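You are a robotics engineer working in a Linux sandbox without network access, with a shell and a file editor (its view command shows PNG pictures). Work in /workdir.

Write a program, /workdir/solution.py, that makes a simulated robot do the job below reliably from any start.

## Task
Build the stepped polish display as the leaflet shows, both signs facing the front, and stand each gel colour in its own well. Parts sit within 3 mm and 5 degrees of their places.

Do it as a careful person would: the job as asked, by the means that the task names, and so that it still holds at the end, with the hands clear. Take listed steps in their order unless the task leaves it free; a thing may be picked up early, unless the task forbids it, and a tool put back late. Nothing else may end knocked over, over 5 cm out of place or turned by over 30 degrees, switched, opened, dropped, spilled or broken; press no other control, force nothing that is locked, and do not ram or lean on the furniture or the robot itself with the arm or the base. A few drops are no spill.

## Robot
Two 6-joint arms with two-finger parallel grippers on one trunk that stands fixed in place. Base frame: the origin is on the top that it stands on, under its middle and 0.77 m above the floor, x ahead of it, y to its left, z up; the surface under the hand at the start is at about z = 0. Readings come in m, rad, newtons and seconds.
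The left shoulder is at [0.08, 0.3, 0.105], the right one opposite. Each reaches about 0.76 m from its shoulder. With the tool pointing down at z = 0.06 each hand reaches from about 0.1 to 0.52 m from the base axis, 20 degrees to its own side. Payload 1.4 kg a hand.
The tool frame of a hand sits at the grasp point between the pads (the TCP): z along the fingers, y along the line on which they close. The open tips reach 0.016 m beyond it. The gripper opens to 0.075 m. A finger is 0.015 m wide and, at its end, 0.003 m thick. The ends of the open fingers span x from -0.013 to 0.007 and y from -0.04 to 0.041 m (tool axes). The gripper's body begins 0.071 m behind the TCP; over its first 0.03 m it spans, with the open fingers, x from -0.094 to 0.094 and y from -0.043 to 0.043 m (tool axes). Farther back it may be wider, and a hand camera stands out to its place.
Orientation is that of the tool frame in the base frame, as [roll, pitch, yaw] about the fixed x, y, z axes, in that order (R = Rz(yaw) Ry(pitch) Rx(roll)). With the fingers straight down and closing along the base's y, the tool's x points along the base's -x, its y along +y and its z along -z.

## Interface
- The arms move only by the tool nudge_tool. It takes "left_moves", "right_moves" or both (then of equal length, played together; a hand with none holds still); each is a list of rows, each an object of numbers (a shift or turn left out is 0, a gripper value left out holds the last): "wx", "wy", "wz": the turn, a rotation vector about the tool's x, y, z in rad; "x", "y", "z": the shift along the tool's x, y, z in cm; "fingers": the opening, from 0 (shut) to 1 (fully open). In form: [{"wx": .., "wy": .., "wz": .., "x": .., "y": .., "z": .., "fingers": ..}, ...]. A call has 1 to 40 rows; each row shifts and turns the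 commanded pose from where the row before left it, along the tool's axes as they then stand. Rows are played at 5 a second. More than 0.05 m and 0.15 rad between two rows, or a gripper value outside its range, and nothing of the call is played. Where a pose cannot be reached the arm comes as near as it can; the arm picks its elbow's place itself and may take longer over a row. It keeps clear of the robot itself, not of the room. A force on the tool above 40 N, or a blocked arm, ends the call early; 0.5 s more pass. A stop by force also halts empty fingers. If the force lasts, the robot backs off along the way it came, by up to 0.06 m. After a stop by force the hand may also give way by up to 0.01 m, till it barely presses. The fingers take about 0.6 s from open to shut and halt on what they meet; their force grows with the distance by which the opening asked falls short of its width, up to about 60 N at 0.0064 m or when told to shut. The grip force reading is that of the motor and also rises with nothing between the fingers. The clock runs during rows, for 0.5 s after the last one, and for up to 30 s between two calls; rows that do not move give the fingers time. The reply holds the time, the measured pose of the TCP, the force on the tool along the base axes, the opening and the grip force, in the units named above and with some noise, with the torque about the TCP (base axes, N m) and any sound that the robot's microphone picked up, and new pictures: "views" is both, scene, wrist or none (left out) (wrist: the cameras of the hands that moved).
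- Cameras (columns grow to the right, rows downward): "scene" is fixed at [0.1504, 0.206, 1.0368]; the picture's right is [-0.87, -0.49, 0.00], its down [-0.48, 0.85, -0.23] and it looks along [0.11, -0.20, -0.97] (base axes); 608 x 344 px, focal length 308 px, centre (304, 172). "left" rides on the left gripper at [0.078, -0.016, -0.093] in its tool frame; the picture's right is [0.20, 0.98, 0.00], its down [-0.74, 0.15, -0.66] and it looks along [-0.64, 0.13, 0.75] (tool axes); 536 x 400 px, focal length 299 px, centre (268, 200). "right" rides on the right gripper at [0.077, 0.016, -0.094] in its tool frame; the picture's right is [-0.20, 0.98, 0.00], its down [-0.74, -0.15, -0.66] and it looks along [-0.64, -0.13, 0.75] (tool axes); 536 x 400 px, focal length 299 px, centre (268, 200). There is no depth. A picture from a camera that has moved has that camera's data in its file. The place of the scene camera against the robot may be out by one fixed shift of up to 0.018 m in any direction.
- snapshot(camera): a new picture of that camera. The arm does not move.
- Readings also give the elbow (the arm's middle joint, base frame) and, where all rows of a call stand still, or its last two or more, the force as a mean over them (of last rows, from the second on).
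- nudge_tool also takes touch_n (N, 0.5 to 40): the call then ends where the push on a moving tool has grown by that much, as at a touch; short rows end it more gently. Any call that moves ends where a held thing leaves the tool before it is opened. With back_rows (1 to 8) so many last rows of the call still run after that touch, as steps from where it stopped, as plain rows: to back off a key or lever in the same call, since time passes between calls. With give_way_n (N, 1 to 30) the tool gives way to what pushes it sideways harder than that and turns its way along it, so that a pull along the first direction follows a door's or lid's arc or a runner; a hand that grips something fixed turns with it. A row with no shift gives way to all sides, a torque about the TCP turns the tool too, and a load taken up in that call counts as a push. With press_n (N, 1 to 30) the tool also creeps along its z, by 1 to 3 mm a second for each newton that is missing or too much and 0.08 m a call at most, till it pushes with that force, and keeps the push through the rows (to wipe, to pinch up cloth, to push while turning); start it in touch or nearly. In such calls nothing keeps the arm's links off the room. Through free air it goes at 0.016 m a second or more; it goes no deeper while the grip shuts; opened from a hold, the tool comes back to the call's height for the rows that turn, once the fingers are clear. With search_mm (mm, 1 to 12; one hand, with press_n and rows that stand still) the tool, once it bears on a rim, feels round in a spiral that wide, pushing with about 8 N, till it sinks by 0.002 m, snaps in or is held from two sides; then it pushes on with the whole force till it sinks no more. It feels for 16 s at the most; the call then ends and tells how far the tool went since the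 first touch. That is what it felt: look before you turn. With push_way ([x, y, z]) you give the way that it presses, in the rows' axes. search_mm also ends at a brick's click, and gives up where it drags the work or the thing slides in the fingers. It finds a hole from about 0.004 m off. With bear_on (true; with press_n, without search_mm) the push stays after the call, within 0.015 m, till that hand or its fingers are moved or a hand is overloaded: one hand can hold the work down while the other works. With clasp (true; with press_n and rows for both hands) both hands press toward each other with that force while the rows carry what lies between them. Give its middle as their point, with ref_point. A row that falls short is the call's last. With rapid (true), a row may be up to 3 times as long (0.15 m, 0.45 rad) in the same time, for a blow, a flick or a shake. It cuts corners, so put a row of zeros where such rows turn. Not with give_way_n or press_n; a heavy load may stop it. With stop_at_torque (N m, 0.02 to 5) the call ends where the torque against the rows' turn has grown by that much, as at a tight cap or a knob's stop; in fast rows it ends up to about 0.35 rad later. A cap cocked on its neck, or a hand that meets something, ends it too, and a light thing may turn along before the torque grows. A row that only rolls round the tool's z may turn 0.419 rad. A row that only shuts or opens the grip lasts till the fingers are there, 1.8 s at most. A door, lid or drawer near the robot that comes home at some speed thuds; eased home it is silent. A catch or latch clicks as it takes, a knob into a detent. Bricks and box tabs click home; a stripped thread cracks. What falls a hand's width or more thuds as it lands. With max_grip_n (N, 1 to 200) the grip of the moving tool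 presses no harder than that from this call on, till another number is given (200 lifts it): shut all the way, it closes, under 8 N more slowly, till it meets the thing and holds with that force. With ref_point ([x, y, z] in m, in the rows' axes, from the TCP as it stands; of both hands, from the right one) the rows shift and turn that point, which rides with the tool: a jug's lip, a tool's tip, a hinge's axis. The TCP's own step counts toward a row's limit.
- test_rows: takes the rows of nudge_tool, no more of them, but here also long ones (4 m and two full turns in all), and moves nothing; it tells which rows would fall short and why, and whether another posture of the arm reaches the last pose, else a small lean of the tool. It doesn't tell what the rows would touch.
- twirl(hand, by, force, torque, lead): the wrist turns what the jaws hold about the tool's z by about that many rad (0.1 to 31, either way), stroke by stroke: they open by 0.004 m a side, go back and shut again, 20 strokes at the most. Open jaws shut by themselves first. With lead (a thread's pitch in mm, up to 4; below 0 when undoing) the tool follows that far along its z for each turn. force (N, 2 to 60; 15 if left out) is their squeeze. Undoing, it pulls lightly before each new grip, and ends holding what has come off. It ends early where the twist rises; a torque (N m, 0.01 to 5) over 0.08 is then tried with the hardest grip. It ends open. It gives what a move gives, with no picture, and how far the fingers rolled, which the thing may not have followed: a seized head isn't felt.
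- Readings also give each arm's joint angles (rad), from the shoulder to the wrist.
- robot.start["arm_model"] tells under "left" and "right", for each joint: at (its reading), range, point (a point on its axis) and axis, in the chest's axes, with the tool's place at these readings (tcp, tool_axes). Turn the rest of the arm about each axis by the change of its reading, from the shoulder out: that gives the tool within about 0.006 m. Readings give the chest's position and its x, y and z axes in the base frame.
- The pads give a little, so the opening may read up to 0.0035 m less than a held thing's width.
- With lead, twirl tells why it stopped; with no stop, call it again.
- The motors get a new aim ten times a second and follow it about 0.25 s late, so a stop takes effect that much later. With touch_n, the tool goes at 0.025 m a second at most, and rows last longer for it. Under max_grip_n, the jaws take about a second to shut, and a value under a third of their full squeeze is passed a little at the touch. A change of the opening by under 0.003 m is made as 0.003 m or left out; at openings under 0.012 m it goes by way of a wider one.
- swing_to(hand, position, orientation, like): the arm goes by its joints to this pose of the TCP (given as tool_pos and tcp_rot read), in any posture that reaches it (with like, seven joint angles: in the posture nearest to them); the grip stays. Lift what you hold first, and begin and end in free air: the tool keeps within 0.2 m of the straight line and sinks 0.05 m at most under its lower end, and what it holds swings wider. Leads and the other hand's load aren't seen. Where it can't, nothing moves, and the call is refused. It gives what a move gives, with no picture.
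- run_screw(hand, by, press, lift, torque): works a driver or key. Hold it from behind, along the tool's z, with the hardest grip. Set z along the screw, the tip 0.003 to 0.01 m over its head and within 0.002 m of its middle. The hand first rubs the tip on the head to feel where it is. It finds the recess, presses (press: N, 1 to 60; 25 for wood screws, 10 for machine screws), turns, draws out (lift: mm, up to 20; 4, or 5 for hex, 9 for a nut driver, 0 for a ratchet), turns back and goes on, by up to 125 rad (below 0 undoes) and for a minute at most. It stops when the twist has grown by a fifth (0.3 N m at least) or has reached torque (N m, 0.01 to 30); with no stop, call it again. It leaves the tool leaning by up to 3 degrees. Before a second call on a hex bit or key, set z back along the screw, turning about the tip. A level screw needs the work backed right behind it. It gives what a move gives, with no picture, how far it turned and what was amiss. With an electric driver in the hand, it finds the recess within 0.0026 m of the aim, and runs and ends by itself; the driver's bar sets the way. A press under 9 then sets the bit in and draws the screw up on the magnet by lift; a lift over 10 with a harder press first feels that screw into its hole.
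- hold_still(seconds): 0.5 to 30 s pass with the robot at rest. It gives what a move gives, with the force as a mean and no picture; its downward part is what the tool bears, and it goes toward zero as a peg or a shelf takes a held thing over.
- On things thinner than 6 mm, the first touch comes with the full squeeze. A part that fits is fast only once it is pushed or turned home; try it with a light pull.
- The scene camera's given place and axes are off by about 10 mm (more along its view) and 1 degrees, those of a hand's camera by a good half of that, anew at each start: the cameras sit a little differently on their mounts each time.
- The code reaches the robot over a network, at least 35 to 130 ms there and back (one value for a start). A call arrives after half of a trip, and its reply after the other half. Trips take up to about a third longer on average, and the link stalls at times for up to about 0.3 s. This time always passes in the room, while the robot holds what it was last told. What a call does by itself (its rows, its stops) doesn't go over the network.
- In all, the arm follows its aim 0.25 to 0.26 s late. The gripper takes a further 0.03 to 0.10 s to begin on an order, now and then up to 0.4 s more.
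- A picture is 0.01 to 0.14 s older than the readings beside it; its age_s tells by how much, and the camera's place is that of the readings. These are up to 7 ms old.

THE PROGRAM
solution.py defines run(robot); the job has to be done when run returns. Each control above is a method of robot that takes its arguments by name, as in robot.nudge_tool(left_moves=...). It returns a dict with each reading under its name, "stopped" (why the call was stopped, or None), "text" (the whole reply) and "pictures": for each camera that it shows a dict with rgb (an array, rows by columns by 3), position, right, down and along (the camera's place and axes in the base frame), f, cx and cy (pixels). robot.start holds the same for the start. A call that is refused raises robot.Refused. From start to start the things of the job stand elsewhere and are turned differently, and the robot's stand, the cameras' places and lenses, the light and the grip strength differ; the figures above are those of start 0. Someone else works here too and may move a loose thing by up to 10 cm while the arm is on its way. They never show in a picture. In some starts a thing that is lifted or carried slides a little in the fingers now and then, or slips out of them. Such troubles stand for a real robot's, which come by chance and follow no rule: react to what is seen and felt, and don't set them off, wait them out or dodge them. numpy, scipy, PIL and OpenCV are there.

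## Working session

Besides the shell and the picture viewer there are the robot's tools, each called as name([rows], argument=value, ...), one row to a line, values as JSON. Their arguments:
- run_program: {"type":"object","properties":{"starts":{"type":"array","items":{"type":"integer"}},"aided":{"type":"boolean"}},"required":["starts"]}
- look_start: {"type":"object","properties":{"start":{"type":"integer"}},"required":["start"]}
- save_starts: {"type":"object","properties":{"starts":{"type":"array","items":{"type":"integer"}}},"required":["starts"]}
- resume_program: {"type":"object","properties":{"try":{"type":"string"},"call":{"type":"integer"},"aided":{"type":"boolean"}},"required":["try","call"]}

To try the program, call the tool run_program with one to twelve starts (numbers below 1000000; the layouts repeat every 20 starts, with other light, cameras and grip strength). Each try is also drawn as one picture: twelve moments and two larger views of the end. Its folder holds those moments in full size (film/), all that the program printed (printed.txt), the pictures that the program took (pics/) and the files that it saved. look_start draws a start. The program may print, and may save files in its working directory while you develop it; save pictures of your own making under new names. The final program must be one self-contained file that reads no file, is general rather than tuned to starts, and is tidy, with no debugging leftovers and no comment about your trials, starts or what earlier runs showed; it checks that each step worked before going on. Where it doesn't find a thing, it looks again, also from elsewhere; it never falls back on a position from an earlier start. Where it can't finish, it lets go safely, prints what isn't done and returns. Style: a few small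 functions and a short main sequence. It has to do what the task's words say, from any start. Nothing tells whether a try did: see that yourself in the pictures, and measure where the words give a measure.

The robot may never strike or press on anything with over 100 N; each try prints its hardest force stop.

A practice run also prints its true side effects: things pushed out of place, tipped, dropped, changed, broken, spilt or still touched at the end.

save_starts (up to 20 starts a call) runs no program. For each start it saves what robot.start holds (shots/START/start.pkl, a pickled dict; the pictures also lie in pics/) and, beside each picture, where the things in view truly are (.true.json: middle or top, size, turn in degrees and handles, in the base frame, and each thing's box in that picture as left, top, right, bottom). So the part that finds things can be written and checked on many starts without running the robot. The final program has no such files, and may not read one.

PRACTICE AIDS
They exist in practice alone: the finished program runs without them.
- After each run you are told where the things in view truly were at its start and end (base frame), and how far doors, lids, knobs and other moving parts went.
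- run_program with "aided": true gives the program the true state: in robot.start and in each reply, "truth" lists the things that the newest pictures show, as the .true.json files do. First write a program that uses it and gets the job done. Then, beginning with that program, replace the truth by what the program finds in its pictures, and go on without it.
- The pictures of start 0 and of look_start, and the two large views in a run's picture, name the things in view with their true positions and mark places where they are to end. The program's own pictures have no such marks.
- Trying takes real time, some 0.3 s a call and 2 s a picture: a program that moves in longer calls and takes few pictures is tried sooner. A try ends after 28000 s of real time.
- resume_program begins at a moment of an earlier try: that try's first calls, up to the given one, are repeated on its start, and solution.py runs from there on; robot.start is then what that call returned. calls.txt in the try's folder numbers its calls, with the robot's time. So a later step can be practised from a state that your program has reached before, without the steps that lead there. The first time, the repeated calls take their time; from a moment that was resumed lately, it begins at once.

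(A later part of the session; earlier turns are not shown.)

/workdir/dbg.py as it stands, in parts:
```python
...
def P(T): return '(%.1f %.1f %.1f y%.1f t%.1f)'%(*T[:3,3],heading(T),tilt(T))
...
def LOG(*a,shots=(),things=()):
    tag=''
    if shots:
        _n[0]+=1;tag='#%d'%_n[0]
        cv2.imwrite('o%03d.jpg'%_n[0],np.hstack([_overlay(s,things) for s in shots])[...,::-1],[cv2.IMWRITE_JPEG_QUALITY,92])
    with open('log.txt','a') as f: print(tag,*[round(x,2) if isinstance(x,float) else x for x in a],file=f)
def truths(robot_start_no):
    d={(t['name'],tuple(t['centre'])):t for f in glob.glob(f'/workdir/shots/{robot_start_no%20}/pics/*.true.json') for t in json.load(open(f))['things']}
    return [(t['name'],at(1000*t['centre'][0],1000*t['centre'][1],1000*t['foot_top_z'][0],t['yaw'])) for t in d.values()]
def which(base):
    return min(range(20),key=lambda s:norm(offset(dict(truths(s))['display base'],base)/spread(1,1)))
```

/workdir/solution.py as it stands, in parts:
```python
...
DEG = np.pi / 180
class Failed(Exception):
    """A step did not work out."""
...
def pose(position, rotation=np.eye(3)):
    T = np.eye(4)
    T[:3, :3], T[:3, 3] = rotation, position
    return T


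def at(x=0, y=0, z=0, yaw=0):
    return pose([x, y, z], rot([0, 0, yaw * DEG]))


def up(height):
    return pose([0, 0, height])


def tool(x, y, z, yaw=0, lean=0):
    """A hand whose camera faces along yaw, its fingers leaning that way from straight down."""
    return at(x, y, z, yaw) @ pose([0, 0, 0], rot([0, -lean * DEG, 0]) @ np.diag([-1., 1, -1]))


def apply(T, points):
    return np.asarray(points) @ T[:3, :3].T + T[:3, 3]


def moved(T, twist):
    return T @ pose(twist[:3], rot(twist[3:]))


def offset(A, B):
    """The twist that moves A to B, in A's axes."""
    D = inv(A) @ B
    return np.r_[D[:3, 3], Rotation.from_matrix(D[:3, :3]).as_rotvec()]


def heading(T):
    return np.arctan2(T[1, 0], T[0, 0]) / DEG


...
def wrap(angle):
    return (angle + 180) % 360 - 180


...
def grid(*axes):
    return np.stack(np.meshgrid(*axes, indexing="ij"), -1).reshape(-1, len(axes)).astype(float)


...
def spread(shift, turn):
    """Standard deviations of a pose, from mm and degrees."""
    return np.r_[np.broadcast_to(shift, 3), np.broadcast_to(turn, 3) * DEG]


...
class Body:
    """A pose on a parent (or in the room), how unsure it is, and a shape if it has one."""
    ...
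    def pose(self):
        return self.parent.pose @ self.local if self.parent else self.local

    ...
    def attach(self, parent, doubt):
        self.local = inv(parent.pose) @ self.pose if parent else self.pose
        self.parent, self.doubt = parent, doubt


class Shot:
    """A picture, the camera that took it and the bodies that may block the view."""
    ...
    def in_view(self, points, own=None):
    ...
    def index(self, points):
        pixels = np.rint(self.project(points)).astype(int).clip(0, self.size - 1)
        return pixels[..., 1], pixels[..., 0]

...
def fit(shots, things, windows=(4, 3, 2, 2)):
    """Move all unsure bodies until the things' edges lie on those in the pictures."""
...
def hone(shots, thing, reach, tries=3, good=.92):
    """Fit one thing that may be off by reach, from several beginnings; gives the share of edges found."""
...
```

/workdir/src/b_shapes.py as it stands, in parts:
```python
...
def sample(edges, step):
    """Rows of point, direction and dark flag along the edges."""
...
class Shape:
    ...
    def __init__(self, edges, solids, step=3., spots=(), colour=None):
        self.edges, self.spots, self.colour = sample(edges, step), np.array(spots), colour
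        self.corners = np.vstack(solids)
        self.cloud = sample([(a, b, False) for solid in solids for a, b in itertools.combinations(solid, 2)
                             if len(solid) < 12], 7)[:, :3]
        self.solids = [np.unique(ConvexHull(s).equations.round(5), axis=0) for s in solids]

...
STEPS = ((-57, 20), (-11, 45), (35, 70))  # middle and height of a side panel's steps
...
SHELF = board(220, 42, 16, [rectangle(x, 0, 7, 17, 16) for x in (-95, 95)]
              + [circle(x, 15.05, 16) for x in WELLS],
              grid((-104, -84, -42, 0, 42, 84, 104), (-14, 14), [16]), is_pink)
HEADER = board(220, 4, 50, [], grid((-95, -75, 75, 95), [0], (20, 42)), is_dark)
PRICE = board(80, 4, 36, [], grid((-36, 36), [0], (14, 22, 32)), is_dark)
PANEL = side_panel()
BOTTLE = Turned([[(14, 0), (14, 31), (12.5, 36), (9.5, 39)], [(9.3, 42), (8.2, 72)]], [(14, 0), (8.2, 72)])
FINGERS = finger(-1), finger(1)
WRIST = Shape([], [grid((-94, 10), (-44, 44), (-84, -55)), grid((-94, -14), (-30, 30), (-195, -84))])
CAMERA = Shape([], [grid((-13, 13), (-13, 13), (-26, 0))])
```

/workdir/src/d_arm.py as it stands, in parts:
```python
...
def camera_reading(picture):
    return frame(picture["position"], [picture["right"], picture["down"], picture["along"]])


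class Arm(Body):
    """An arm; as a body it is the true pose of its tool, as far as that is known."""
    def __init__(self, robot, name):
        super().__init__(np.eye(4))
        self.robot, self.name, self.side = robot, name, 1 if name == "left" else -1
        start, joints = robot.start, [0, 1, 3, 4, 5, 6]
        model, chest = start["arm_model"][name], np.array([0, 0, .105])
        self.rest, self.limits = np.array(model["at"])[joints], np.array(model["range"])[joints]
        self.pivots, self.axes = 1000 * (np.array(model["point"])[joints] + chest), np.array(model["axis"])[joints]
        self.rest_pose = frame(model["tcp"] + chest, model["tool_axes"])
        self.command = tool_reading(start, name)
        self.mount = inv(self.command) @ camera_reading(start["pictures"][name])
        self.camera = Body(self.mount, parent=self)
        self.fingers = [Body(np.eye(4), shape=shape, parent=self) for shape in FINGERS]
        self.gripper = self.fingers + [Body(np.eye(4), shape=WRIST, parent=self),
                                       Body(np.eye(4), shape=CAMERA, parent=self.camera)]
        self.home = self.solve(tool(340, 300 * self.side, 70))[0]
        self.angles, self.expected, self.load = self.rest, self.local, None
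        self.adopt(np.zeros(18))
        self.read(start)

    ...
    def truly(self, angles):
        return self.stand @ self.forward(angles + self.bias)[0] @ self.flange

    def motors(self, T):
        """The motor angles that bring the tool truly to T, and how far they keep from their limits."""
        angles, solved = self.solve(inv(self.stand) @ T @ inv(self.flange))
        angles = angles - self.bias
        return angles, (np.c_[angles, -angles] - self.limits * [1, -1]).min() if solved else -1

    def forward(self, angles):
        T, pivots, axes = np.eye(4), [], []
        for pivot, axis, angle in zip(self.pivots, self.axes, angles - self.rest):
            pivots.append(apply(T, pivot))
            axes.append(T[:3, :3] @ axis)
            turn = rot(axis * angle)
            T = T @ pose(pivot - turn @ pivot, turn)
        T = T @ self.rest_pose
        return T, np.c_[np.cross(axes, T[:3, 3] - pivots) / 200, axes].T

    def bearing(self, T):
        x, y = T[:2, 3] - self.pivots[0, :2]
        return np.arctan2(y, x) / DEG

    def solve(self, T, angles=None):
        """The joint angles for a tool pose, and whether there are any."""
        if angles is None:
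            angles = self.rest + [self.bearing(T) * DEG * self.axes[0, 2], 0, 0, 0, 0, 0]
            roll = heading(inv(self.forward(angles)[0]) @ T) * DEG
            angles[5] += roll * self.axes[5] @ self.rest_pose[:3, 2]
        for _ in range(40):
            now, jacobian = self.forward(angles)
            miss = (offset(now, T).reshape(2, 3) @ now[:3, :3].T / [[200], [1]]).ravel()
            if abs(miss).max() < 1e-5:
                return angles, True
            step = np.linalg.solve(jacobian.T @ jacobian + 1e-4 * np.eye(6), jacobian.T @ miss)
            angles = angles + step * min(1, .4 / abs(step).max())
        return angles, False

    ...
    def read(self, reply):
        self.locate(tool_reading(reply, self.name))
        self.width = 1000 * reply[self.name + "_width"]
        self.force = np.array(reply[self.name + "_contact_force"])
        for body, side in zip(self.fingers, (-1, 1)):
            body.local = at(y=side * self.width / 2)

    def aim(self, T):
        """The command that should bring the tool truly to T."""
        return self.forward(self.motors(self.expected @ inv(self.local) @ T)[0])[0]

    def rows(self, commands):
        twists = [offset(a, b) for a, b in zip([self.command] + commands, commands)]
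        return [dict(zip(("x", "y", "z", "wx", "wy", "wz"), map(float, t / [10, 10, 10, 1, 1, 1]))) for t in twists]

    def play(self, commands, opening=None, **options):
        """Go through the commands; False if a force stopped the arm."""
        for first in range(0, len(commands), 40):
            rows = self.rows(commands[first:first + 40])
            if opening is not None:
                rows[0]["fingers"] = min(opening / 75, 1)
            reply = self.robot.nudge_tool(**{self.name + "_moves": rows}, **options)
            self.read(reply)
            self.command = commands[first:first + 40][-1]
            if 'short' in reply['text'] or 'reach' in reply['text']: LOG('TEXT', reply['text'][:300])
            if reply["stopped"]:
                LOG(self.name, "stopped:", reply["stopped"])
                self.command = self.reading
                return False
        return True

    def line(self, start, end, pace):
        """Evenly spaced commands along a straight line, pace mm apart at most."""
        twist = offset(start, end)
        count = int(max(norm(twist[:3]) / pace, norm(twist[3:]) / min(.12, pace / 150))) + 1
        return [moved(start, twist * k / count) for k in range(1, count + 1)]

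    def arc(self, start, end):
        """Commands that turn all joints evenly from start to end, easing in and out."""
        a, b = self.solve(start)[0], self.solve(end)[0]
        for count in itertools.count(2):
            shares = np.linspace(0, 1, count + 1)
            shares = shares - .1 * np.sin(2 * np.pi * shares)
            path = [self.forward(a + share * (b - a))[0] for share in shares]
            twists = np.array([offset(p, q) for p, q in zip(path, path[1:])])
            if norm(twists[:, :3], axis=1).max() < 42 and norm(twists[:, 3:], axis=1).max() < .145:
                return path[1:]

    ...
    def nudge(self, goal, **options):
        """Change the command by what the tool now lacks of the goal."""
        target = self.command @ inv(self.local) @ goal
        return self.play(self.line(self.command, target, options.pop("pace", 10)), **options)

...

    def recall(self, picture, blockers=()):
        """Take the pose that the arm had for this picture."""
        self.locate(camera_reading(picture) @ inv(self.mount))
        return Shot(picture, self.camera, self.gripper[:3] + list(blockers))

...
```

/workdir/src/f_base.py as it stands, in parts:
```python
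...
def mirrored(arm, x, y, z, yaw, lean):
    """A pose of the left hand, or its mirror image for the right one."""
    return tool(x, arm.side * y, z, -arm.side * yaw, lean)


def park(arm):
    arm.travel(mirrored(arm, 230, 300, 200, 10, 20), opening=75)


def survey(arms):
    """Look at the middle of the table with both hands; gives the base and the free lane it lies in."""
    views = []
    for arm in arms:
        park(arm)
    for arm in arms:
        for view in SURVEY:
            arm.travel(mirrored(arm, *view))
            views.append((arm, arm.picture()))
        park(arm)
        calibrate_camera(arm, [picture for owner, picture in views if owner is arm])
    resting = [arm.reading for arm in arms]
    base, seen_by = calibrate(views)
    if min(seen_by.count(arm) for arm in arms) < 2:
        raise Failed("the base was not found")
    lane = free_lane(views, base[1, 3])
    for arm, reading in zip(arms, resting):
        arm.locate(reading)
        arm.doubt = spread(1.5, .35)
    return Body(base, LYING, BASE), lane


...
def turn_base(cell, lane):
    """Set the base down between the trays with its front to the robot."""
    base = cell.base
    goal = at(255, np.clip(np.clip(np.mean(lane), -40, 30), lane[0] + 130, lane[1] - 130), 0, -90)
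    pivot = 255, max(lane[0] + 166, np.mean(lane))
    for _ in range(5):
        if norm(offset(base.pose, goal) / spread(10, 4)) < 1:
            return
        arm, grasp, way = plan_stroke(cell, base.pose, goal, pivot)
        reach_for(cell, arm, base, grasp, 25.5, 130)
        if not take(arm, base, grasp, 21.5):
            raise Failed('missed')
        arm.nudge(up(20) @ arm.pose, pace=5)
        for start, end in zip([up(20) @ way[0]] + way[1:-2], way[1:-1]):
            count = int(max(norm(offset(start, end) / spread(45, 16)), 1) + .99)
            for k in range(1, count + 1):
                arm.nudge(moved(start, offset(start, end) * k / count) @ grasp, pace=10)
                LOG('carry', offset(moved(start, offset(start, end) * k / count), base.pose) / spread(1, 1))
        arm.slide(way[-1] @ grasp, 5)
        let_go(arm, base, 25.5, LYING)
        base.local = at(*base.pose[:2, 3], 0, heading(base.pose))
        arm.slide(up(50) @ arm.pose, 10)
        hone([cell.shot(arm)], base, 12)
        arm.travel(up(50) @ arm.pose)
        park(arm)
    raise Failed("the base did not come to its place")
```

```bash
cd /workdir; cat runs/013_start12/log.txt
```

```text
 12 (249.2 30.5 0.0 y91.2 t0.0) (-122.0, 184.0)
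 chose left (291.9 140.6 65.0 y-178.8 t180.0) (210.0 -79.2 25.0 y0.0 t180.0) 0.13 20
#1 reach (248.9 31.0 0.0 y91.2 t0.0) 0.99 200
#2 reach (250.3 30.7 0.0 y91.4 t0.0) 0.99 176
 above [-0.09 -0.21  0.34 -0.06  0.03  0.05] 25.9
 at [ 0.24  0.45 -0.73 -0.06  0.04  0.05] [-0.3  0.   0.6]
 take 21.3 [ 0.25  0.25 -0.72  0.06  0.04  0.04]
 carry [ 8.51 -4.98 -7.95 -0.6  -1.98  0.05]
 carry [ 2.02 -3.08 -0.41 -0.83 -0.38 -0.03]
 carry [-0.37 -3.34  0.67 -1.11  0.51 -0.05]
 carry [-1.33 -5.84 -0.04 -1.28  0.39  0.08]
 carry [-0.63 -6.42 -0.88 -1.3   0.17  0.15]
 carry [-2.37 -5.19  1.91 -1.47  0.83 -0.21]
 carry [-1.6  -5.06 -0.25 -1.21  0.61 -0.19]
 carry [-0.07 -5.83  0.37 -1.35  0.38 -0.13]
 carry [-1.96 -3.85  1.37 -1.05  0.59 -0.11]
 carry [-0.6  -3.17 -3.73 -0.81  0.43  0.03]
 carry [-0.7  -4.75  0.99 -1.05  0.47 -0.17]
 carry [ 0.23 -5.24  0.94 -0.89  0.56  0.04]
 carry [-3.4  -5.39  1.27 -0.98  0.24  0.11]
 carry [-2.62 -3.57 -0.43 -1.13  0.36  0.22]
 carry [ 0.18 -1.64 -1.63 -0.03 -0.21 -0.37]
 base (252.8 32.5 0.0 y-90.0 t0.0)
 room 7.6
#3 reach (303.5 -380.8 4.0 y-87.4 t0.1) 0.91 307
#4 reach (304.6 -380.4 4.0 y-87.2 t0.4) 0.88 304
 above [-1.32 -0.34 -0.77  0.15 -0.31 -0.28] 21.9
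 at [ 0.55  1.08 -0.53 -0.11  0.07 -0.06] [-0.2 -0.4  0.8]
 take 5.4 [ 0.55  0.79 -0.52 -0.05  0.19 -0.16]
#5 held 0.89 148 [-0.52 -0.07 -0.75  0.1   0.16 -0.08] [-0.1  1.  -1.1]
 TEXT t: 155.4
left_tool_pos: [0.236, 0.2969, 0.1764]
left_tcp_rot: [-3.135, 0.279, 2.615]
left_contact_force: [0.2, 1.4, 0.0]
left_moment: [-0.07, 0.01, 0.03]
left_width: 0.0749
left_grasp_force: 0.0
left_joint angles: [0.002, -0.41, 0.0, 1.927, 1.386, 1.426, -0.51]
left_elbow: [-0.0252, 0.3, 0.347]
left
#6 align [ 3.42 -0.75 21.75 -0.79 -0.96  0.11] [0.98, 0.94] [ 0.91 -0.72  1.73  0.33  0.16 -0.29]
   set [ 0.11 -0.28  7.81  0.03  0.05  0.07] [-0.2 -0.3 -0.5]
#7 align [ 0.16 -0.47  6.46 -0.12  0.03  0.05] [0.99, 0.95] [ 1.24 -0.72  2.29  0.39  0.08 -0.31]
   set [-1.2  -1.56  4.32 -0.08  0.18  0.12] [-0.1  2.1  0.6]
#8 align [-1.45 -2.    3.81 -0.11  0.14  0.23] [0.91, 0.95] [ 1.81 -0.45  1.63  0.34  0.16 -0.37]
   set [ 0.26  0.64  3.78  0.17  0.07 -0.07] [ 2.   3.  -0.2]
 peck [-0.48 -0.47 -0.52  0.17  0.07  0.16] [-0.4  0.2 -0.1]
 peck [-0.27  0.45 -5.07  0.16 -0.13 -0.06] [-0.3 -1.2 -1. ]
 push [-0.38  0.35 -5.27  0.16 -0.13 -0.06] [-1.1 -0.9  0.1] [ 1.43 -1.93  1.19  0.61  0.26 -0.22]
 push [-0.38  0.05 -8.08  0.16 -0.12 -0.06] [-0.4  0.9 -0.3] [ 1.61 -1.95  0.88  0.61  0.26 -0.22]
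 push [-0.56  0.07 -9.25  0.17 -0.03 -0.  ] [ 0.5 -2.1  1.1] [ 0.78 -1.88 -0.72  0.5   0.26 -0.22]
 push [-0.45  0.38 -9.25  0.17 -0.03 -0.01] [0.1 1.3 3.5] [-0.86 -2.02 -3.25  0.5   0.26 -0.22]
 push [-0.58  0.47 -9.24  0.29  0.27  0.04] [0.6 0.4 3.6] [-2.2  -2.18 -5.82  0.21  0.14 -0.12]
#9 in [-0.32  0.57 -9.7   0.36  0.24 -0.09]
#10 free [-0.51 -0.   -9.81  0.24  0.25  0.17]
 TEXT t: 191.8
left_tool_pos: [0.2159, 0.3022, 0.2167]
left_tcp_rot: [-3.123, 0.279, -2.988]
left_contact_force: [-0.1, -0.4, -0.2]
left_moment: [0.0, -0.04, -0.01]
left_width: 0.075
left_grasp_force: 0.1
left_joint angles: [-0.031, -0.44, 0.0, 1.773, 1.529, 1.587, 0.117]
left_elbow: [-0.0319, 0.2969, 0.3
 room 7.6
#11 reach (305.8 -430.5 4.0 y-87.3 t0.1) 0.88 303
#12 reach (306.7 -430.6 4.0 y-87.3 t0.4) 0.91 304
 above [ 0.25 -0.14  0.25 -0.01  0.01  0.11] 22.1
 at [-0.6   0.09 -1.29  0.01 -0.27 -0.01] [ 0.   0.  -0.8]
 take 5.4 [-0.43 -0.31 -1.28  0.09 -0.27  0.14]
#13 held 0.82 150 [ 0.55  0.06  0.12 -0.21  0.86 -0.02] [ 0.5  0.1 -1. ]
#14 align [ 1.38 -2.59 23.32 -0.29  0.08  0.49] [0.99, 0.89, 0.9] [ 0.44 -1.16  0.41  0.02 -0.08 -0.14]
 TEXT t: 216.3
left_tool_pos: [0.2016, 0.0901, 0.1491]
left_tcp_rot: [-3.096, 0.082, 2.693]
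left_contact_force: [0.7, 0.5, -0.6]
left_moment: [0.01, 0.12, 0.07]
left_width: 0.075
left_grasp_force: 0.1
left_joint angles: [0.899, -0.007, 0.0, 1.726, 1.328, 1.566, 0.449]
left_elbow: [0.0709, 0.286, 0.369]
ri
 TEXT t: 217.2
left_tool_pos: [0.2016, 0.0901, 0.1491]
left_tcp_rot: [-3.096, 0.082, 2.693]
left_contact_force: [0.8, 1.3, -0.4]
left_moment: [-0.02, 0.0, 0.02]
left_width: 0.075
left_grasp_force: 0.1
left_joint angles: [0.899, -0.007, 0.0, 1.726, 1.328, 1.566, 0.449]
left_elbow: [0.0709, 0.286, 0.369]
ri
 TEXT t: 218.2
left_tool_pos: [0.2016, 0.0901, 0.1491]
left_tcp_rot: [-3.096, 0.082, 2.693]
left_contact_force: [0.1, -0.4, -0.5]
left_moment: [-0.01, 0.02, 0.03]
left_width: 0.075
left_grasp_force: 0.1
left_joint angles: [0.899, -0.007, 0.0, 1.726, 1.328, 1.566, 0.449]
left_elbow: [0.0709, 0.286, 0.369]

 TEXT t: 219.0
left_tool_pos: [0.2016, 0.0901, 0.1491]
left_tcp_rot: [-3.096, 0.082, 2.693]
left_contact_force: [0.8, 1.6, -1.1]
left_moment: [-0.02, 0.01, 0.02]
left_width: 0.075
left_grasp_force: 0.1
left_joint angles: [0.899, -0.007, 0.0, 1.726, 1.328, 1.566, 0.449]
left_elbow: [0.0709, 0.286, 0.369]
r
   set [ 0.91 -1.28 15.49 -0.36  0.04  0.09] [-0.3 -0.6 -0.4]
#15 align [ 0.59 -2.01 14.77 -0.33  0.12  0.19] [0.99, 0.89, 0.92] [ 0.58 -1.05  0.56 -0.03 -0.16 -0.14]
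 TEXT t: 220.4
left_tool_pos: [0.2016, 0.0901, 0.1491]
left_tcp_rot: [-3.096, 0.082, 2.693]
left_contact_force: [0.1, 1.4, -0.8]
left_moment: [-0.01, 0.01, -0.05]
left_width: 0.075
left_grasp_force: 0.2
left_joint angles: [0.899, -0.007, 0.0, 1.726, 1.328, 1.566, 0.449]
left_elbow: [0.0709, 0.286, 0.369]

 TEXT t: 221.2
left_tool_pos: [0.2016, 0.0901, 0.1491]
left_tcp_rot: [-3.096, 0.082, 2.693]
left_contact_force: [0.7, -0.7, -0.4]
left_moment: [-0.02, 0.02, 0.0]
left_width: 0.075
left_grasp_force: 0.1
left_joint angles: [0.899, -0.007, 0.0, 1.726, 1.328, 1.566, 0.449]
left_elbow: [0.0709, 0.286, 0.369]
r
 TEXT t: 222.1
left_tool_pos: [0.2016, 0.0901, 0.149]
left_tcp_rot: [-3.096, 0.082, 2.693]
left_contact_force: [-1.0, 1.0, -0.5]
left_moment: [-0.04, 0.02, 0.03]
left_width: 0.075
left_grasp_force: 0.1
left_joint angles: [0.899, -0.007, 0.0, 1.726, 1.328, 1.566, 0.449]
left_elbow: [0.0709, 0.286, 0.369]
r
 TEXT t: 222.9
left_tool_pos: [0.2015, 0.0901, 0.149]
left_tcp_rot: [-3.096, 0.082, 2.693]
left_contact_force: [0.4, 1.2, 0.5]
left_moment: [-0.03, 0.01, 0.02]
left_width: 0.075
left_grasp_force: 0.1
left_joint angles: [0.899, -0.007, 0.0, 1.726, 1.328, 1.566, 0.449]
left_elbow: [0.0709, 0.286, 0.369]
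rig
   set [ 0.7  -1.57 15.32 -0.35  0.09  0.18] [-0.8  0.4 -0.3]
#16 align [ 0.62 -1.99 14.73 -0.33  0.09  0.16] [0.99, 0.88, 0.91] [ 0.58 -1.08  0.64 -0.02 -0.17 -0.14]
 TEXT t: 224.3
left_tool_pos: [0.2015, 0.0901, 0.149]
left_tcp_rot: [-3.096, 0.082, 2.693]
left_contact_force: [-0.9, -0.9, -0.6]
left_moment: [-0.03, 0.0, -0.01]
left_width: 0.075
left_grasp_force: 0.0
left_joint angles: [0.899, -0.007, 0.0, 1.726, 1.328, 1.566, 0.449]
left_elbow: [0.0709, 0.286, 0.369]

 TEXT t: 225.2
left_tool_pos: [0.2015, 0.0901, 0.149]
left_tcp_rot: [-3.096, 0.082, 2.693]
left_contact_force: [0.0, 0.5, 0.3]
left_moment: [0.02, 0.06, 0.02]
left_width: 0.075
left_grasp_force: 0.0
left_joint angles: [0.899, -0.007, 0.0, 1.726, 1.328, 1.566, 0.449]
left_elbow: [0.0709, 0.286, 0.369]
righ
 TEXT t: 226.1
left_tool_pos: [0.2015, 0.0901, 0.149]
left_tcp_rot: [-3.096, 0.082, 2.693]
left_contact_force: [0.0, -0.1, 0.3]
left_moment: [-0.02, 0.03, -0.02]
left_width: 0.075
left_grasp_force: 0.0
left_joint angles: [0.899, -0.007, 0.0, 1.726, 1.328, 1.566, 0.449]
left_elbow: [0.0709, 0.286, 0.369]
r
 TEXT t: 226.9
left_tool_pos: [0.2015, 0.0901, 0.149]
left_tcp_rot: [-3.096, 0.082, 2.693]
left_contact_force: [0.2, 0.9, 0.0]
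left_moment: [-0.01, 0.03, 0.0]
left_width: 0.075
left_grasp_force: 0.0
left_joint angles: [0.899, -0.007, 0.0, 1.726, 1.328, 1.566, 0.449]
left_elbow: [0.0709, 0.286, 0.369]
righ
   set [ 0.81 -1.55 15.28 -0.35  0.06  0.16] [-0.1  0.  -0.4]
 TEXT t: 228.8
left_tool_pos: [0.2015, 0.0901, 0.149]
left_tcp_rot: [-3.098, 0.082, 2.691]
left_contact_force: [1.4, 0.6, -0.4]
left_moment: [-0.03, 0.05, -0.02]
left_width: 0.075
left_grasp_force: 0.1
left_joint angles: [0.899, -0.007, 0.0, 1.726, 1.328, 1.567, 0.449]
left_elbow: [0.0709, 0.286, 0.369]
r
 peck [ 0.81 -1.55 15.28 -0.35  0.06  0.16] [-0.5  0.3 -0.3]
 peck [ 0.98 -0.62 15.79 -0.01 -0.21  0.34] [ 0.8  0.3 -1.8]
 peck [ 1.52 -1.13 15.87 -0.01 -0.25  0.26] [-1.2 -0.3 -0.7]
 peck [ 2.7  -0.3  15.22  0.06 -0.34  0.51] [ 0.  -0.2 -0.3]
 push [ 1.5  -0.14 15.56 -0.07 -0.31  0.18] [-0.3 -0.7 -1.8] [ -66.1   -13.72 -133.58   -1.84    4.75   -1.73]
 push [ 0.77  0.31 15.34 -0.13 -0.25  0.04] [-0.4  0.6  0. ] [ -67.95  -13.11 -135.77   -1.82    4.82   -1.58]
 TEXT t: 254.1
left_tool_pos: [0.2012, 0.0908, 0.1488]
left_tcp_rot: [-3.101, 0.079, 2.691]
left_contact_force: [-0.7, 0.2, -0.5]
left_moment: [0.02, -0.02, -0.01]
left_width: 0.075
left_grasp_force: 0.1
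left_joint angles: [0.901, -0.005, 0.0, 1.726, 1.332, 1.569, 0.449]
left_elbow: [0.072, 0.2849, 0.3689
 push [ 0.77  0.31 15.44 -0.13 -0.25  0.04] [-0.1 -0.6 -0.9] [ -69.55  -13.26 -138.42   -1.82    4.82   -1.58]
 TEXT t: 254.9
left_tool_pos: [0.2012, 0.0907, 0.1488]
left_tcp_rot: [-3.101, 0.079, 2.691]
left_contact_force: [-0.4, 0.3, 1.4]
left_moment: [0.05, 0.01, 0.04]
left_width: 0.075
left_grasp_force: 0.0
left_joint angles: [0.901, -0.005, 0.0, 1.726, 1.332, 1.569, 0.449]
left_elbow: [0.072, 0.2849, 0.3689]
r
 push [ 0.77  0.31 15.44 -0.13 -0.25  0.04] [-0.8  0.1 -0.5] [ -71.11  -13.4  -140.99   -1.82    4.82   -1.58]
 push [ 0.77  0.21 15.34 -0.13 -0.24  0.04] [-0.3 -0.3 -1.1] [ -72.52  -13.54 -143.51   -1.82    4.82   -1.58]
#17 in [ 0.8  -0.1  14.6  -0.1  -0.31  0.14]
```

```bash
cd /workdir; python - <<'EOF'
s=open('src/d_arm.py').read()
a=s.index('    def aim(self'); b=s.index('    def recall(self')
s=s[:a]+'''    def aim(self, T):
        """The command that should bring the tool truly to T."""
        return self.forward(self.motors(self.expected @ inv(self.local) @ T)[0] + self.lead)[0]

    def learn(self, gain=.6):
        """Lead the joints by more of what they trail their command."""
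        lag = self.solve(self.command, self.angles)[0] - self.angles
        self.lead = np.clip(self.lead + gain * (lag - self.lead), -.09, .09)

    def rows(self, commands):
        twists = [offset(a, b) for a, b in zip([self.command] + commands, commands)]
        return [dict(zip(("x", "y", "z", "wx", "wy", "wz"), map(float, t / [10, 10, 10, 1, 1, 1]))) for t in twists]

    def play(self, commands, opening=None, **options):
        for first in range(0, len(commands), 40):
            rows = self.rows(commands[first:first + 40])
            if opening is not None:
                rows[0]["fingers"] = min(opening / 75, 1)
            reply = self.robot.nudge_tool(**{self.name + "_moves": rows}, **options)
            self.read(reply)
            self.command = commands[first:first + 40][-1]
            extra = [l for l in reply['text'].split('\\n') if not l.startswith(('t:', 'left_', 'right_', 'chest')) and l.strip()]
            if extra: LOG('TEXT', self.name, ' '.join(extra)[:300])
            if reply["stopped"]:
                self.command = self.reading
                raise Failed(f"the {self.name} arm was stopped: {reply['stopped']}")

    def line(self, start, end, pace):
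        """Evenly spaced commands along a straight line, pace mm apart at most."""
        twist = offset(start, end)
        count = int(max(norm(twist[:3]) / pace, norm(twist[3:]) / min(.12, pace / 150))) + 1
        return [moved(start, twist * k / count) for k in range(1, count + 1)]

    def arc(self, *stops):
        """Tool poses that turn all joints evenly from one set of angles to the next, easing in and out."""
        path = []
        for a, b in zip(stops, stops[1:]):
            for count in itertools.count(max(2, int(abs(b - a).max() / .2))):
                shares = np.linspace(0, 1, count + 1)
                angles = a + np.outer(shares - .1 * np.sin(2 * np.pi * shares), b - a)
                poses = [self.forward(q)[0] for q in angles]
                twists = np.array([offset(p, q) for p, q in zip(poses, poses[1:])])
                if norm(twists[:, :3], axis=1).max() < 40 and norm(twists[:, 3:], axis=1).max() < .145:
                    break
            path += poses[1:]
        return path

    def way(self, goals):
        return self.arc(self.solve(self.command, self.angles)[0], *[self.motors(goal)[0] for goal in goals])

    def can_reach(self, goals):
        """Whether the robot itself finds these poses in reach, one after the other."""
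        commands = self.way(goals[:1])[2::3] + [self.forward(self.motors(goal)[0])[0] for goal in goals]
        text = self.robot.test_rows(**{self.name + "_moves": self.rows(commands)})["text"]
        if "every row is in reach" not in text.lower(): LOG('TEST', text[:300])
        return "every row is in reach" in text.lower()

    def cloud(self, opening):
        """Points all over the hand, in the tool's axes."""
        return np.vstack([FINGERS[0].cloud - [0, opening / 2, 0], FINGERS[1].cloud + [0, opening / 2, 0],
                          WRIST.cloud, apply(self.camera.local, CAMERA.cloud)])

    def bones(self, T):
        """Points along the forearm, wrist and hand at this tool pose."""
        pivots = self.forward(self.motors(T)[0])[2]
        wrist = apply(T, [-44, 0, -165])
        motor = wrist + 70 * (wrist - self.pivots[0]) * [1, 1, 0] / norm((wrist - self.pivots[0])[:2])
        return np.vstack([np.linspace(pivots[2], pivots[3], 6), wrist, motor,
                          apply(T, [(-5, 0, -15), (-55, 0, -70), (55, 0, -100)])])

    def travel(self, *goals, opening=None):
        """Swing through free air by way of these poses."""
        self.local, self.lead, path = self.expected, np.zeros(6), self.way(goals)
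        self.play(path + path[-1:], opening)

    def slide(self, goal, pace=10, opening=None):
        self.play(self.line(self.command, self.aim(goal), pace), opening)

    def settle(self, goal, tolerance=.5, tries=4, pace=6):
        """Work against the joints' friction until the tool is at the goal."""
        for _ in range(tries):
            miss = offset(goal, self.local).reshape(2, 3) @ goal[:3, :3].T * [[1, 1, .4], [80, 80, 80]]
            if norm(miss) < tolerance:
                break
            self.slide(goal, pace)
            self.learn()

    def grip(self, opening, force=200):
        self.play([self.command] * 3, opening, max_grip_n=force)

'''+s[b:]
s=s.replace("return T, np.c_[np.cross(axes, T[:3, 3] - pivots) / 200, axes].T","return T, np.c_[np.cross(axes, T[:3, 3] - pivots) / 200, axes].T, pivots")
s=s.replace("now, jacobian = self.forward(angles)","now, jacobian, _ = self.forward(angles)")
s=s.replace("self.angles, self.expected, self.load = self.rest, self.local, None","self.angles, self.lead, self.expected, self.load = self.rest, np.zeros(6), self.local, None")
s=s.replace('''    def recall(self, picture, blockers=()):''','''    def recall(self, picture, blockers=()):''')
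s=s.replace('''        self.mount = inv(self.command) @ camera_reading(start["pictures"][name])
''','''        self.lens = start["pictures"][name]
        self.mount = inv(self.command) @ camera_reading(self.lens)
''')
open('src/d_arm.py','w').write(s)

s=open('src/b_shapes.py').read()
s=s.replace('''        self.cloud = sample([(a, b, False) for solid in solids for a, b in itertools.combinations(solid, 2)
                             if len(solid) < 12], 7)[:, :3]
''','''        struts = [(a, b, False) for solid in solids if len(solid) < 12 for a, b in itertools.combinations(solid, 2)]
        cloud = np.vstack([self.corners, sample(struts, 7)[:, :3]])
        self.cloud = cloud[np.unique(cloud // 5, axis=0, return_index=True)[1].tolist() + list(range(len(self.corners)))]
''')
open('src/b_shapes.py','w').write(s)

s=open('src/f_base.py').read()
a=s.index('        arm.nudge(up(20) @ arm.pose'); b=s.index('        let_go(arm, base')
s=s[:a]+'''        for start, end in zip(way[:-2], way[1:-1]):
            count = int(norm(offset(start, end) / spread(25, 16))) + 1
            for k in range(1, count + 1):
                arm.slide(moved(start, offset(start, end) * k / count) @ grasp)
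                arm.learn(1)
                LOG('carry', offset(moved(start, offset(start, end) * k / count), base.pose) / spread(1, 1)) if k == count else 0
        arm.lead = np.zeros(6)
        arm.slide(way[-1] @ grasp, 5)
'''+s[b:]
s=s.replace("reach_for(cell, arm, base, grasp, 25.5, 130)","reach_for(cell, arm, base, grasp, 25.5)")
s=s.replace('''        arm.travel(up(50) @ arm.pose)
        park(arm)
''','''        park(cell, arm)
''')
s=s.replace('''def park(arm):
    arm.travel(mirrored(arm, 230, 300, 200, 10, 20), opening=75)
''','''def park(cell, arm):
    go(cell, arm, mirrored(arm, 230, 300, 200, 10, 22))
    if arm.width < 70:
        arm.grip(75)
''')
s=s.replace("def survey(arms):","def survey(cell):").replace("    views = []\n    for arm in arms:\n        park(arm)","    arms, views = cell.arms, []\n    for arm in arms:\n        park(cell, arm)").replace("        park(arm)\n","        park(cell, arm)\n")
open('src/f_base.py','w').write(s)
EOF
cat > src/ee_hand.py <<'EOF'


# ---------------------------------------------------------------- finding a way

LYING = spread((8, 8, 0), (0, 0, 2.5))
STANDING = spread((8, 8, .3), (.1, 3, 2.5))
IN_JAWS = spread((2, .12, 2), (.15, 2, .15))


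class Cell:
    """The arms and all that is known of the things on the table."""

    def __init__(self, robot):
        self.left, self.right = self.arms = Arm(robot, "left"), Arm(robot, "right")
        self.base, self.things = None, []

    def other(self, arm):
        return self.right if arm is self.left else self.left

    def without(self, *bodies):
        return [thing for thing in self.things if thing not in bodies]

    def shot(self, arm):
        return arm.shot(self.things + self.other(arm).gripper)


def clearance(cloud, poses, things):
    """How near these points of a hand come to the table and the things, up to 20 mm."""
    room = 20
    for T in poses:
        points = apply(T, cloud)
        room = min([room, points[:, 2].min()] + [thing.shape.distance(apply(inv(thing.pose), points))
                                                 for thing in things if norm(thing.pose[:3, 3] - T[:3, 3]) < 330])
    return room


def choose(options, opening, obstacles):
    """The plan of the best option (cost, arm, poses, plan): clear of the obstacles and well in reach."""
    rated = []
    for cost, arm, poses, plan in options:
        slack = min(arm.motors(T)[1] for T in poses)
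        room = clearance(arm.cloud(opening), poses, obstacles) if slack > .04 else 0
        if room > 1.5:
            rated.append((cost - min(slack / .2, 1) - 2 * min(room / 10, 1), len(rated), arm, poses, plan, slack, room))
    for _, _, arm, poses, plan, slack, room in sorted(rated)[:12]:
        if arm.can_reach(poses):
            LOG('chose', arm.name, P(poses[0]), P(poses[-1]), slack, room)
            return plan
    return None


def raised(arm, T, rise, back):
    """The pose higher and nearer to the arm's foot, leaning as much more as its reach needs."""
    T = pose(up(rise)[:3, 3] + back * (arm.pivots[0] - T[:3, 3]) * [1, 1, 0]) @ T
    for lean in (0, 10, 20, 30):
        leaning = moved(T, [0, 0, 0, 0, -lean * DEG, 0])
        if arm.motors(leaning)[1] > .03:
            break
    return leaning


def go(cell, arm, goal, opening=None):
    """Swing to the goal by the shortest of several ways that keeps the hand and its load clear."""
    cloud = arm.cloud(max(arm.width, opening or 0))
    if arm.load:
        cloud = np.vstack([cloud, apply(inv(arm.pose) @ arm.load.pose, arm.load.shape.cloud)])
    obstacles, best = cell.without(arm.load), (-np.inf, [goal])
    wanted = min(15, clearance(cloud, [arm.expected, goal], obstacles) - .5)
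    detours = [(0, 0), (30, 0), (60, 0), (100, 0), (30, .25), (70, .25), (120, .25), (150, 0), (60, .45), (150, .4)]
    for pair in sorted(itertools.product(detours, repeat=2), key=lambda pair: np.sum(np.multiply(pair, [1, 300]))):
        stops = [raised(arm, T, *detour) for T, detour in zip((arm.expected, goal), pair) if detour[0]] + [goal]
        if min(arm.motors(T)[1] for T in stops) > 0:
            poses = [arm.truly(arm.solve(T)[0]) for T in arm.way(stops)]
            best = max(best, (clearance(cloud, poses, obstacles), stops), key=lambda entry: entry[0])
            if best[0] >= wanted:
                break
    LOG('go', arm.name, P(goal), pair, best[0], wanted) if best[0] < wanted or pair[0][0] or pair[1][0] else 0
    if best[0] < min(wanted, 3):
        raise Failed(f"no free way for the {arm.name} hand")
    arm.travel(*best[1], opening=opening)


def watch(cell, eye, points, worker_poses=()):
    """Bring a free hand to where its camera sees these points best."""
    other, cloud, rated = cell.other(eye), eye.cloud(75), []
    shot, resting = Shot(eye.lens, eye.camera, eye.gripper[:3] + cell.things + other.gripper), eye.local
    bones = np.vstack([other.bones(T) for T in [other.pose, *worker_poses]])
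    for yaw, lean, distance in itertools.product(range(-180, 180, 15), (-10, 5, 20, 35, 50), (200, 250, 310, 380)):
        T = tool(0, 0, 0, yaw, lean)
        T[:3, 3] = points.mean(0) - apply(T @ eye.camera.local, [0, -.34 * distance, .94 * distance])
        x, y, z = T[:3, 3]
        if z > 70 and 140 < x < 400 and abs(wrap(yaw - eye.bearing(T))) < 115 and eye.motors(T)[1] > .08:
            eye.local = T
            gap = norm(eye.bones(T)[:, None] - bones, axis=2).min()
            if gap > 150 and clearance(cloud, [T], cell.things) > 15:
                rated.append((-shot.in_view(points).mean() ** 2 / distance, len(rated), T))
    eye.local = resting
    for score, _, T in sorted(rated)[:8]:
        if eye.can_reach([T]):
            LOG('watch', eye.name, P(T), 1000 * score, len(rated))
            go(cell, eye, T)
            return eye.grip(75) if eye.width < 70 else None
    raise Failed(f"the {eye.name} hand finds no place to look from")


# ---------------------------------------------------------------- taking and placing

def reach_for(cell, arm, thing, grasp, opening):
    """Bring the open hand down to the grasp, looking twice on the way."""
    go(cell, arm, up(50) @ thing.pose @ grasp, opening)
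    for reach, rise in ((15, 20), (4, 11)):
        shot = cell.shot(arm)
        hone([shot], thing, reach)
        LOG('reach', P(thing.pose), thing.support, thing.seen, shots=[shot], things=[thing])
        arm.settle(up(rise) @ thing.pose @ grasp, .8, 1 + 2 * (rise < 20))
    arm.slide(thing.pose @ grasp, 4)


def take(arm, thing, grasp, width, force=200):
    arm.grip(0, force)
    slip = offset(thing.pose @ grasp, arm.pose)
    LOG('take', arm.width, slip / spread(1, 1))
    jaws = Body(moved(np.eye(4), -slip * [1, 0, 1, 0, 1, 0]), IN_JAWS, parent=arm)
    thing.local, thing.doubt, thing.parent, arm.load = inv(grasp), np.zeros(6), jaws, thing
    return abs(arm.width - width) < 3.5


def let_go(arm, thing, opening, doubt, parent=None):
    thing.attach(parent, doubt)
    arm.load = None
    arm.grip(opening)


def holding(arm, T):
    """The tool pose that brings the held thing to T."""
    return T @ inv(arm.load.pose) @ arm.pose


def height_over(part, seat):
    """How far the part's highest corner is above its place in the seat."""
    return (apply(part.pose, part.shape.corners) - apply(seat, part.shape.corners))[:, 2].max()


def wiggle(arm, centre, radius, tap):
    """Tap round a widening spiral about the present command."""
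    turns = np.arange(20)
    spiral = [at(r * np.cos(1.1 * k), r * np.sin(1.1 * k), tap * (k % 2), .2 * radius * np.sin(.7 * k))
              for k, r in zip(turns, radius * (.25 + .75 * turns / 20))]
    arm.play([centre @ T @ inv(centre) @ arm.command for T in spiral] + [arm.command])


def insert(cell, arm, seat, depth, mates, eyes):
    """Line the held part up over its seat by sight, feel it in and push it home."""
    part = arm.load
    for attempt in range(5):
        for height in (8, 2.5):
            shots = [cell.shot(eye) for eye in eyes]
            if attempt == 0 and height == 8:
                hone(shots[-1:], mates[0], 6)
                hone(shots, part, 5)
            fit(shots, mates + [part])
            LOG('align', offset(seat(), part.pose) / spread(1, 1), [round(t.support, 2) for t in mates + [part]], shots=shots, things=mates + [part])
            arm.settle(holding(arm, up(depth + height) @ seat()), .6, 2 if height > 5 else 5)
        LOG('  set', offset(seat(), part.pose) / spread(1, 1))
        arm.slide(holding(arm, up(depth - 4) @ seat()), 2.5)
        for radius in (1.2, 2, 2.8):
            LOG('  peck', offset(seat(), part.pose) / spread(1, 1), height_over(part, seat()))
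            if height_over(part, seat()) < depth - 1.3:
                break
            wiggle(arm, seat(), radius, 2)
        if height_over(part, seat()) < depth - 1.3:
            for extra in (2, 4, 7):
                arm.slide(holding(arm, up(-extra) @ seat()), 3)
                LOG('  push', offset(seat(), part.pose) / spread(1, 1), height_over(part, seat()), arm.force)
                if height_over(part, seat()) < 1.5:
                    return True
                wiggle(arm, seat(), 1, 2)
        arm.slide(holding(arm, up(depth + 8) @ seat()), 4)
    return False
EOF
cat > ex6.py <<'EOF'

def miss(part,seat): return offset(seat,part.pose)/spread(1,1)
def fit_part(cell,arm,part,grasps,opening,width,seat,depth,mates,key,doubt):
    base=cell.base;eye=cell.other(arm)
    opts=[(c,arm,[up(50)@part.pose@g,part.pose@g,up(depth+12)@seat()@g,seat()@g],g) for g,c in grasps]
    grasp=choose(opts,opening,cell.without(part))
    reach_for(cell,arm,part,grasp,opening)
    take(arm,part,grasp,width)
    arm.slide(up(16)@arm.pose,4);arm.slide(up(20)@arm.pose)
    shot=cell.shot(arm);hone([shot],part,5);LOG('held',part.support,part.seen,offset(np.eye(4),part.parent.local)/spread(1,1),arm.force,shots=[shot],things=[part])
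    go(cell,arm,holding(arm,up(depth+14)@seat()))
    watch(cell,eye,apply(seat(),key),[holding(arm,seat())])
    ok=insert(cell,arm,seat,depth,mates,[arm,eye])
    arm.slide(holding(arm,seat()));let_go(arm,part,opening,doubt,base)
    arm.slide(up(35)@arm.pose,8)
    shots=[cell.shot(arm),cell.shot(eye)];fit(shots,mates+[part]);LOG('free',ok,miss(part,seat()),[miss(m,base.pose) for m in mates[1:]],shots=shots,things=mates+[part])
    park(cell,eye)
def run(robot):
    cell=Cell(robot)
    cell.base,lane=survey(cell);base=cell.base;cell.things.append(base)
    st=which(base.pose);LOG(st,P(base.pose),lane)
    T=truths(st)
    panels=sorted([Body(T,STANDING,PANEL) for n,T in T if n=='side panel'],key=lambda b:-b.pose[1,3])
    shelves=sorted([Body(T,LYING,SHELF) for n,T in T if n=='bottle shelf'],key=lambda b:-b.pose[0,3])
    header,price=Body(dict(T)['header sign'],spread((8,8,.3),(3,.1,2.5)),HEADER),Body(dict(T)['price sign'],spread((8,8,.3),(3,.1,2.5)),PRICE)
    cell.things+=panels+shelves+[header,price]+[Body(T,LYING,BOTTLE) for n,T in T if 'gel' in n]
    turn_base(cell,lane);LOG('base',P(base.pose))
    base.doubt=spread((2,2,0),(0,0,.7))
    for k,(panel,side) in enumerate(zip(panels,(-1,1))):
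        key=grid((-5,5),np.arange(-80,81,16),(12,26))
        fit_part(cell,cell.right,panel,[(tool(0,-11,48,90,30),0)],22,6,lambda:base.pose@at(95*side,8,6),10,[base]+panels[:k],key,spread((.4,.4,.3),(.15,1.5,.25)))
    park(cell,cell.right)
    for k,(shelf,(y,z)) in enumerate(zip(shelves,STEPS)):
        def seat():
            a,b=[apply(p.pose,[0,y,z+12]) for p in panels]
            return at(*((a+b)/2-[0,0,12]),np.arctan2(*(b-a)[1::-1])/DEG)
        if abs(wrap(heading(shelf.pose)+90))>90: shelf.local=shelf.local@at(yaw=180)
        key=np.vstack([grid((-100,-90,90,100),(-10,),(8,14)),grid((-95,95),(-15,0,15),(47,)),grid(np.arange(-100,101,50),(-22,),(32,))])
        fit_part(cell,cell.left,shelf,[(tool(x,0,19,0,l),abs(x)*.01+l*.01) for x in (0,21,42) for l in (0,10,20,30)],54,42,seat,16,[base]+panels+shelves[:k],key,spread((.5,.5,.4),(.5,.2,.25)))
    park(cell,cell.left)
EOF
cat src/*.py dbg.py ex6.py > solution.py; python -c "import solution as s;print([len(x.cloud) for x in (s.WRIST,s.FINGERS[0],s.CAMERA,s.PANEL,s.BOTTLE)])"
```

```text
[741, 492, 110, 798, 236]
```

run_program(starts=[12])

```text
start 12: the program crashed; ended at 153 s after 89 calls; force stops 0; side effects: wj side1 is still touched; picture: runs/014_start12/film.png
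truly, at the start (base frame, m): display base middle [0.248, 0.031, 0.008], turned 91.0 degrees; header sign middle [0.3, -0.479, 0.029], turned -177.0 degrees; price sign middle [0.439, 0.315, 0.022], turned -87.0 degrees; bottle shelf middle [0.234, 0.307, 0.02], turned -86.0 degrees; bottle shelf middle [0.307, 0.308, 0.02], turned -88.0 degrees; bottle shelf middle [0.38, 0.309, 0.02], turned -87.0 degrees; side panel middle [0.306, -0.429, 0.087], turned -87.0 degrees; side panel middle [0.303, -0.379, 0.087], turned -87.0 degrees; pink gel polish middle [0.354, -0.214, 0.04], turned -90.0 degrees; red gel polish middle [0.238, -0.272, 0.04], turned -90.0 degrees; orange gel polish middle [0.423, -0.149, 0.04], turned -61.0 degrees; yellow gel polish middle [0.296, -0.214, 0.04], turned -90.0 degrees; green gel polish middle [0.412, -0.272, 0.04], turned -90.0 degrees; teal gel polish middle [0.238, -0.156, 0.04], turned -90.0 degrees; blue gel polish middle [0.296, -0.272, 0.04], turned -90.0 degrees; purple gel polish middle [0.412, -0.214, 0.04], turned -90.0 degrees
truly, at the end (base frame, m): display base middle [0.251, 0.034, 0.008], turned -90.0 degrees; header sign middle [0.3, -0.479, 0.029], turned -177.0 degrees; price sign middle [0.439, 0.315, 0.022], turned -87.0 degrees; bottle shelf middle [0.239, 0.31, 0.02], turned -82.0 degrees; bottle shelf middle [0.309, 0.308, 0.02], turned -87.0 degrees; bottle shelf middle [0.38, 0.309, 0.02], turned -87.0 degrees; side panel middle [0.305, -0.429, 0.087], turned -87.0 degrees; side panel middle [0.259, 0.126, 0.102], turned -90.0 degrees; pink gel polish middle [0.354, -0.214, 0.04], turned -90.0 degrees; red gel polish middle [0.238, -0.272, 0.04], turned -90.0 degrees; orange gel polish middle [0.423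, -0.149, 0.04], turned -61.0 degrees; yellow gel polish middle [0.296, -0.214, 0.04], turned -90.0 degrees; green gel polish middle [0.412, -0.272, 0.04], turned -90.0 degrees; teal gel polish middle [0.238, -0.156, 0.04], turned -90.0 degrees; blue gel polish middle [0.296, -0.272, 0.04], turned -90.0 degrees; purple gel polish middle [0.412, -0.214, 0.04], turned -90.0 degrees
Traceback (most recent call last):
  File "solution.py", line 1058, in run
    fit_part(cell,cell.right,panel,[(tool(0,-11,48,90,30),0)],22,6,lambda:base.pose@at(95*side,8,6),10,[base]+panels[:k],key,spread((.4,.4,.3),(.15,1.5,.25)))
    ~~~~~~~~^^^^^^^^^^^^^^^^^^^^^^^^^^^^^^^^^^^^^^^^^^^^^^^^^^^^^^^^^^^^^^^^^^^^^^^^^^^^^^^^^^^^^^^^^^^^^^^^^^^^^^^^^^^^^^^^^^^^^^^^^^^^^^^^^^^^^^^^^^^^^^^^^^
  File "solution.py", line 1039, in fit_part
    watch(cell,eye,apply(seat(),key),[holding(arm,seat())])
    ~~~~~^^^^^^^^^^^^^^^^^^^^^^^^^^^^^^^^^^^^^^^^^^^^^^^^^^
  File "solution.py", line 826, in watch
    raise Failed(f"the {eye.name} hand finds no place to look from")
<run_path>.Failed: the left hand finds no place to look from
```

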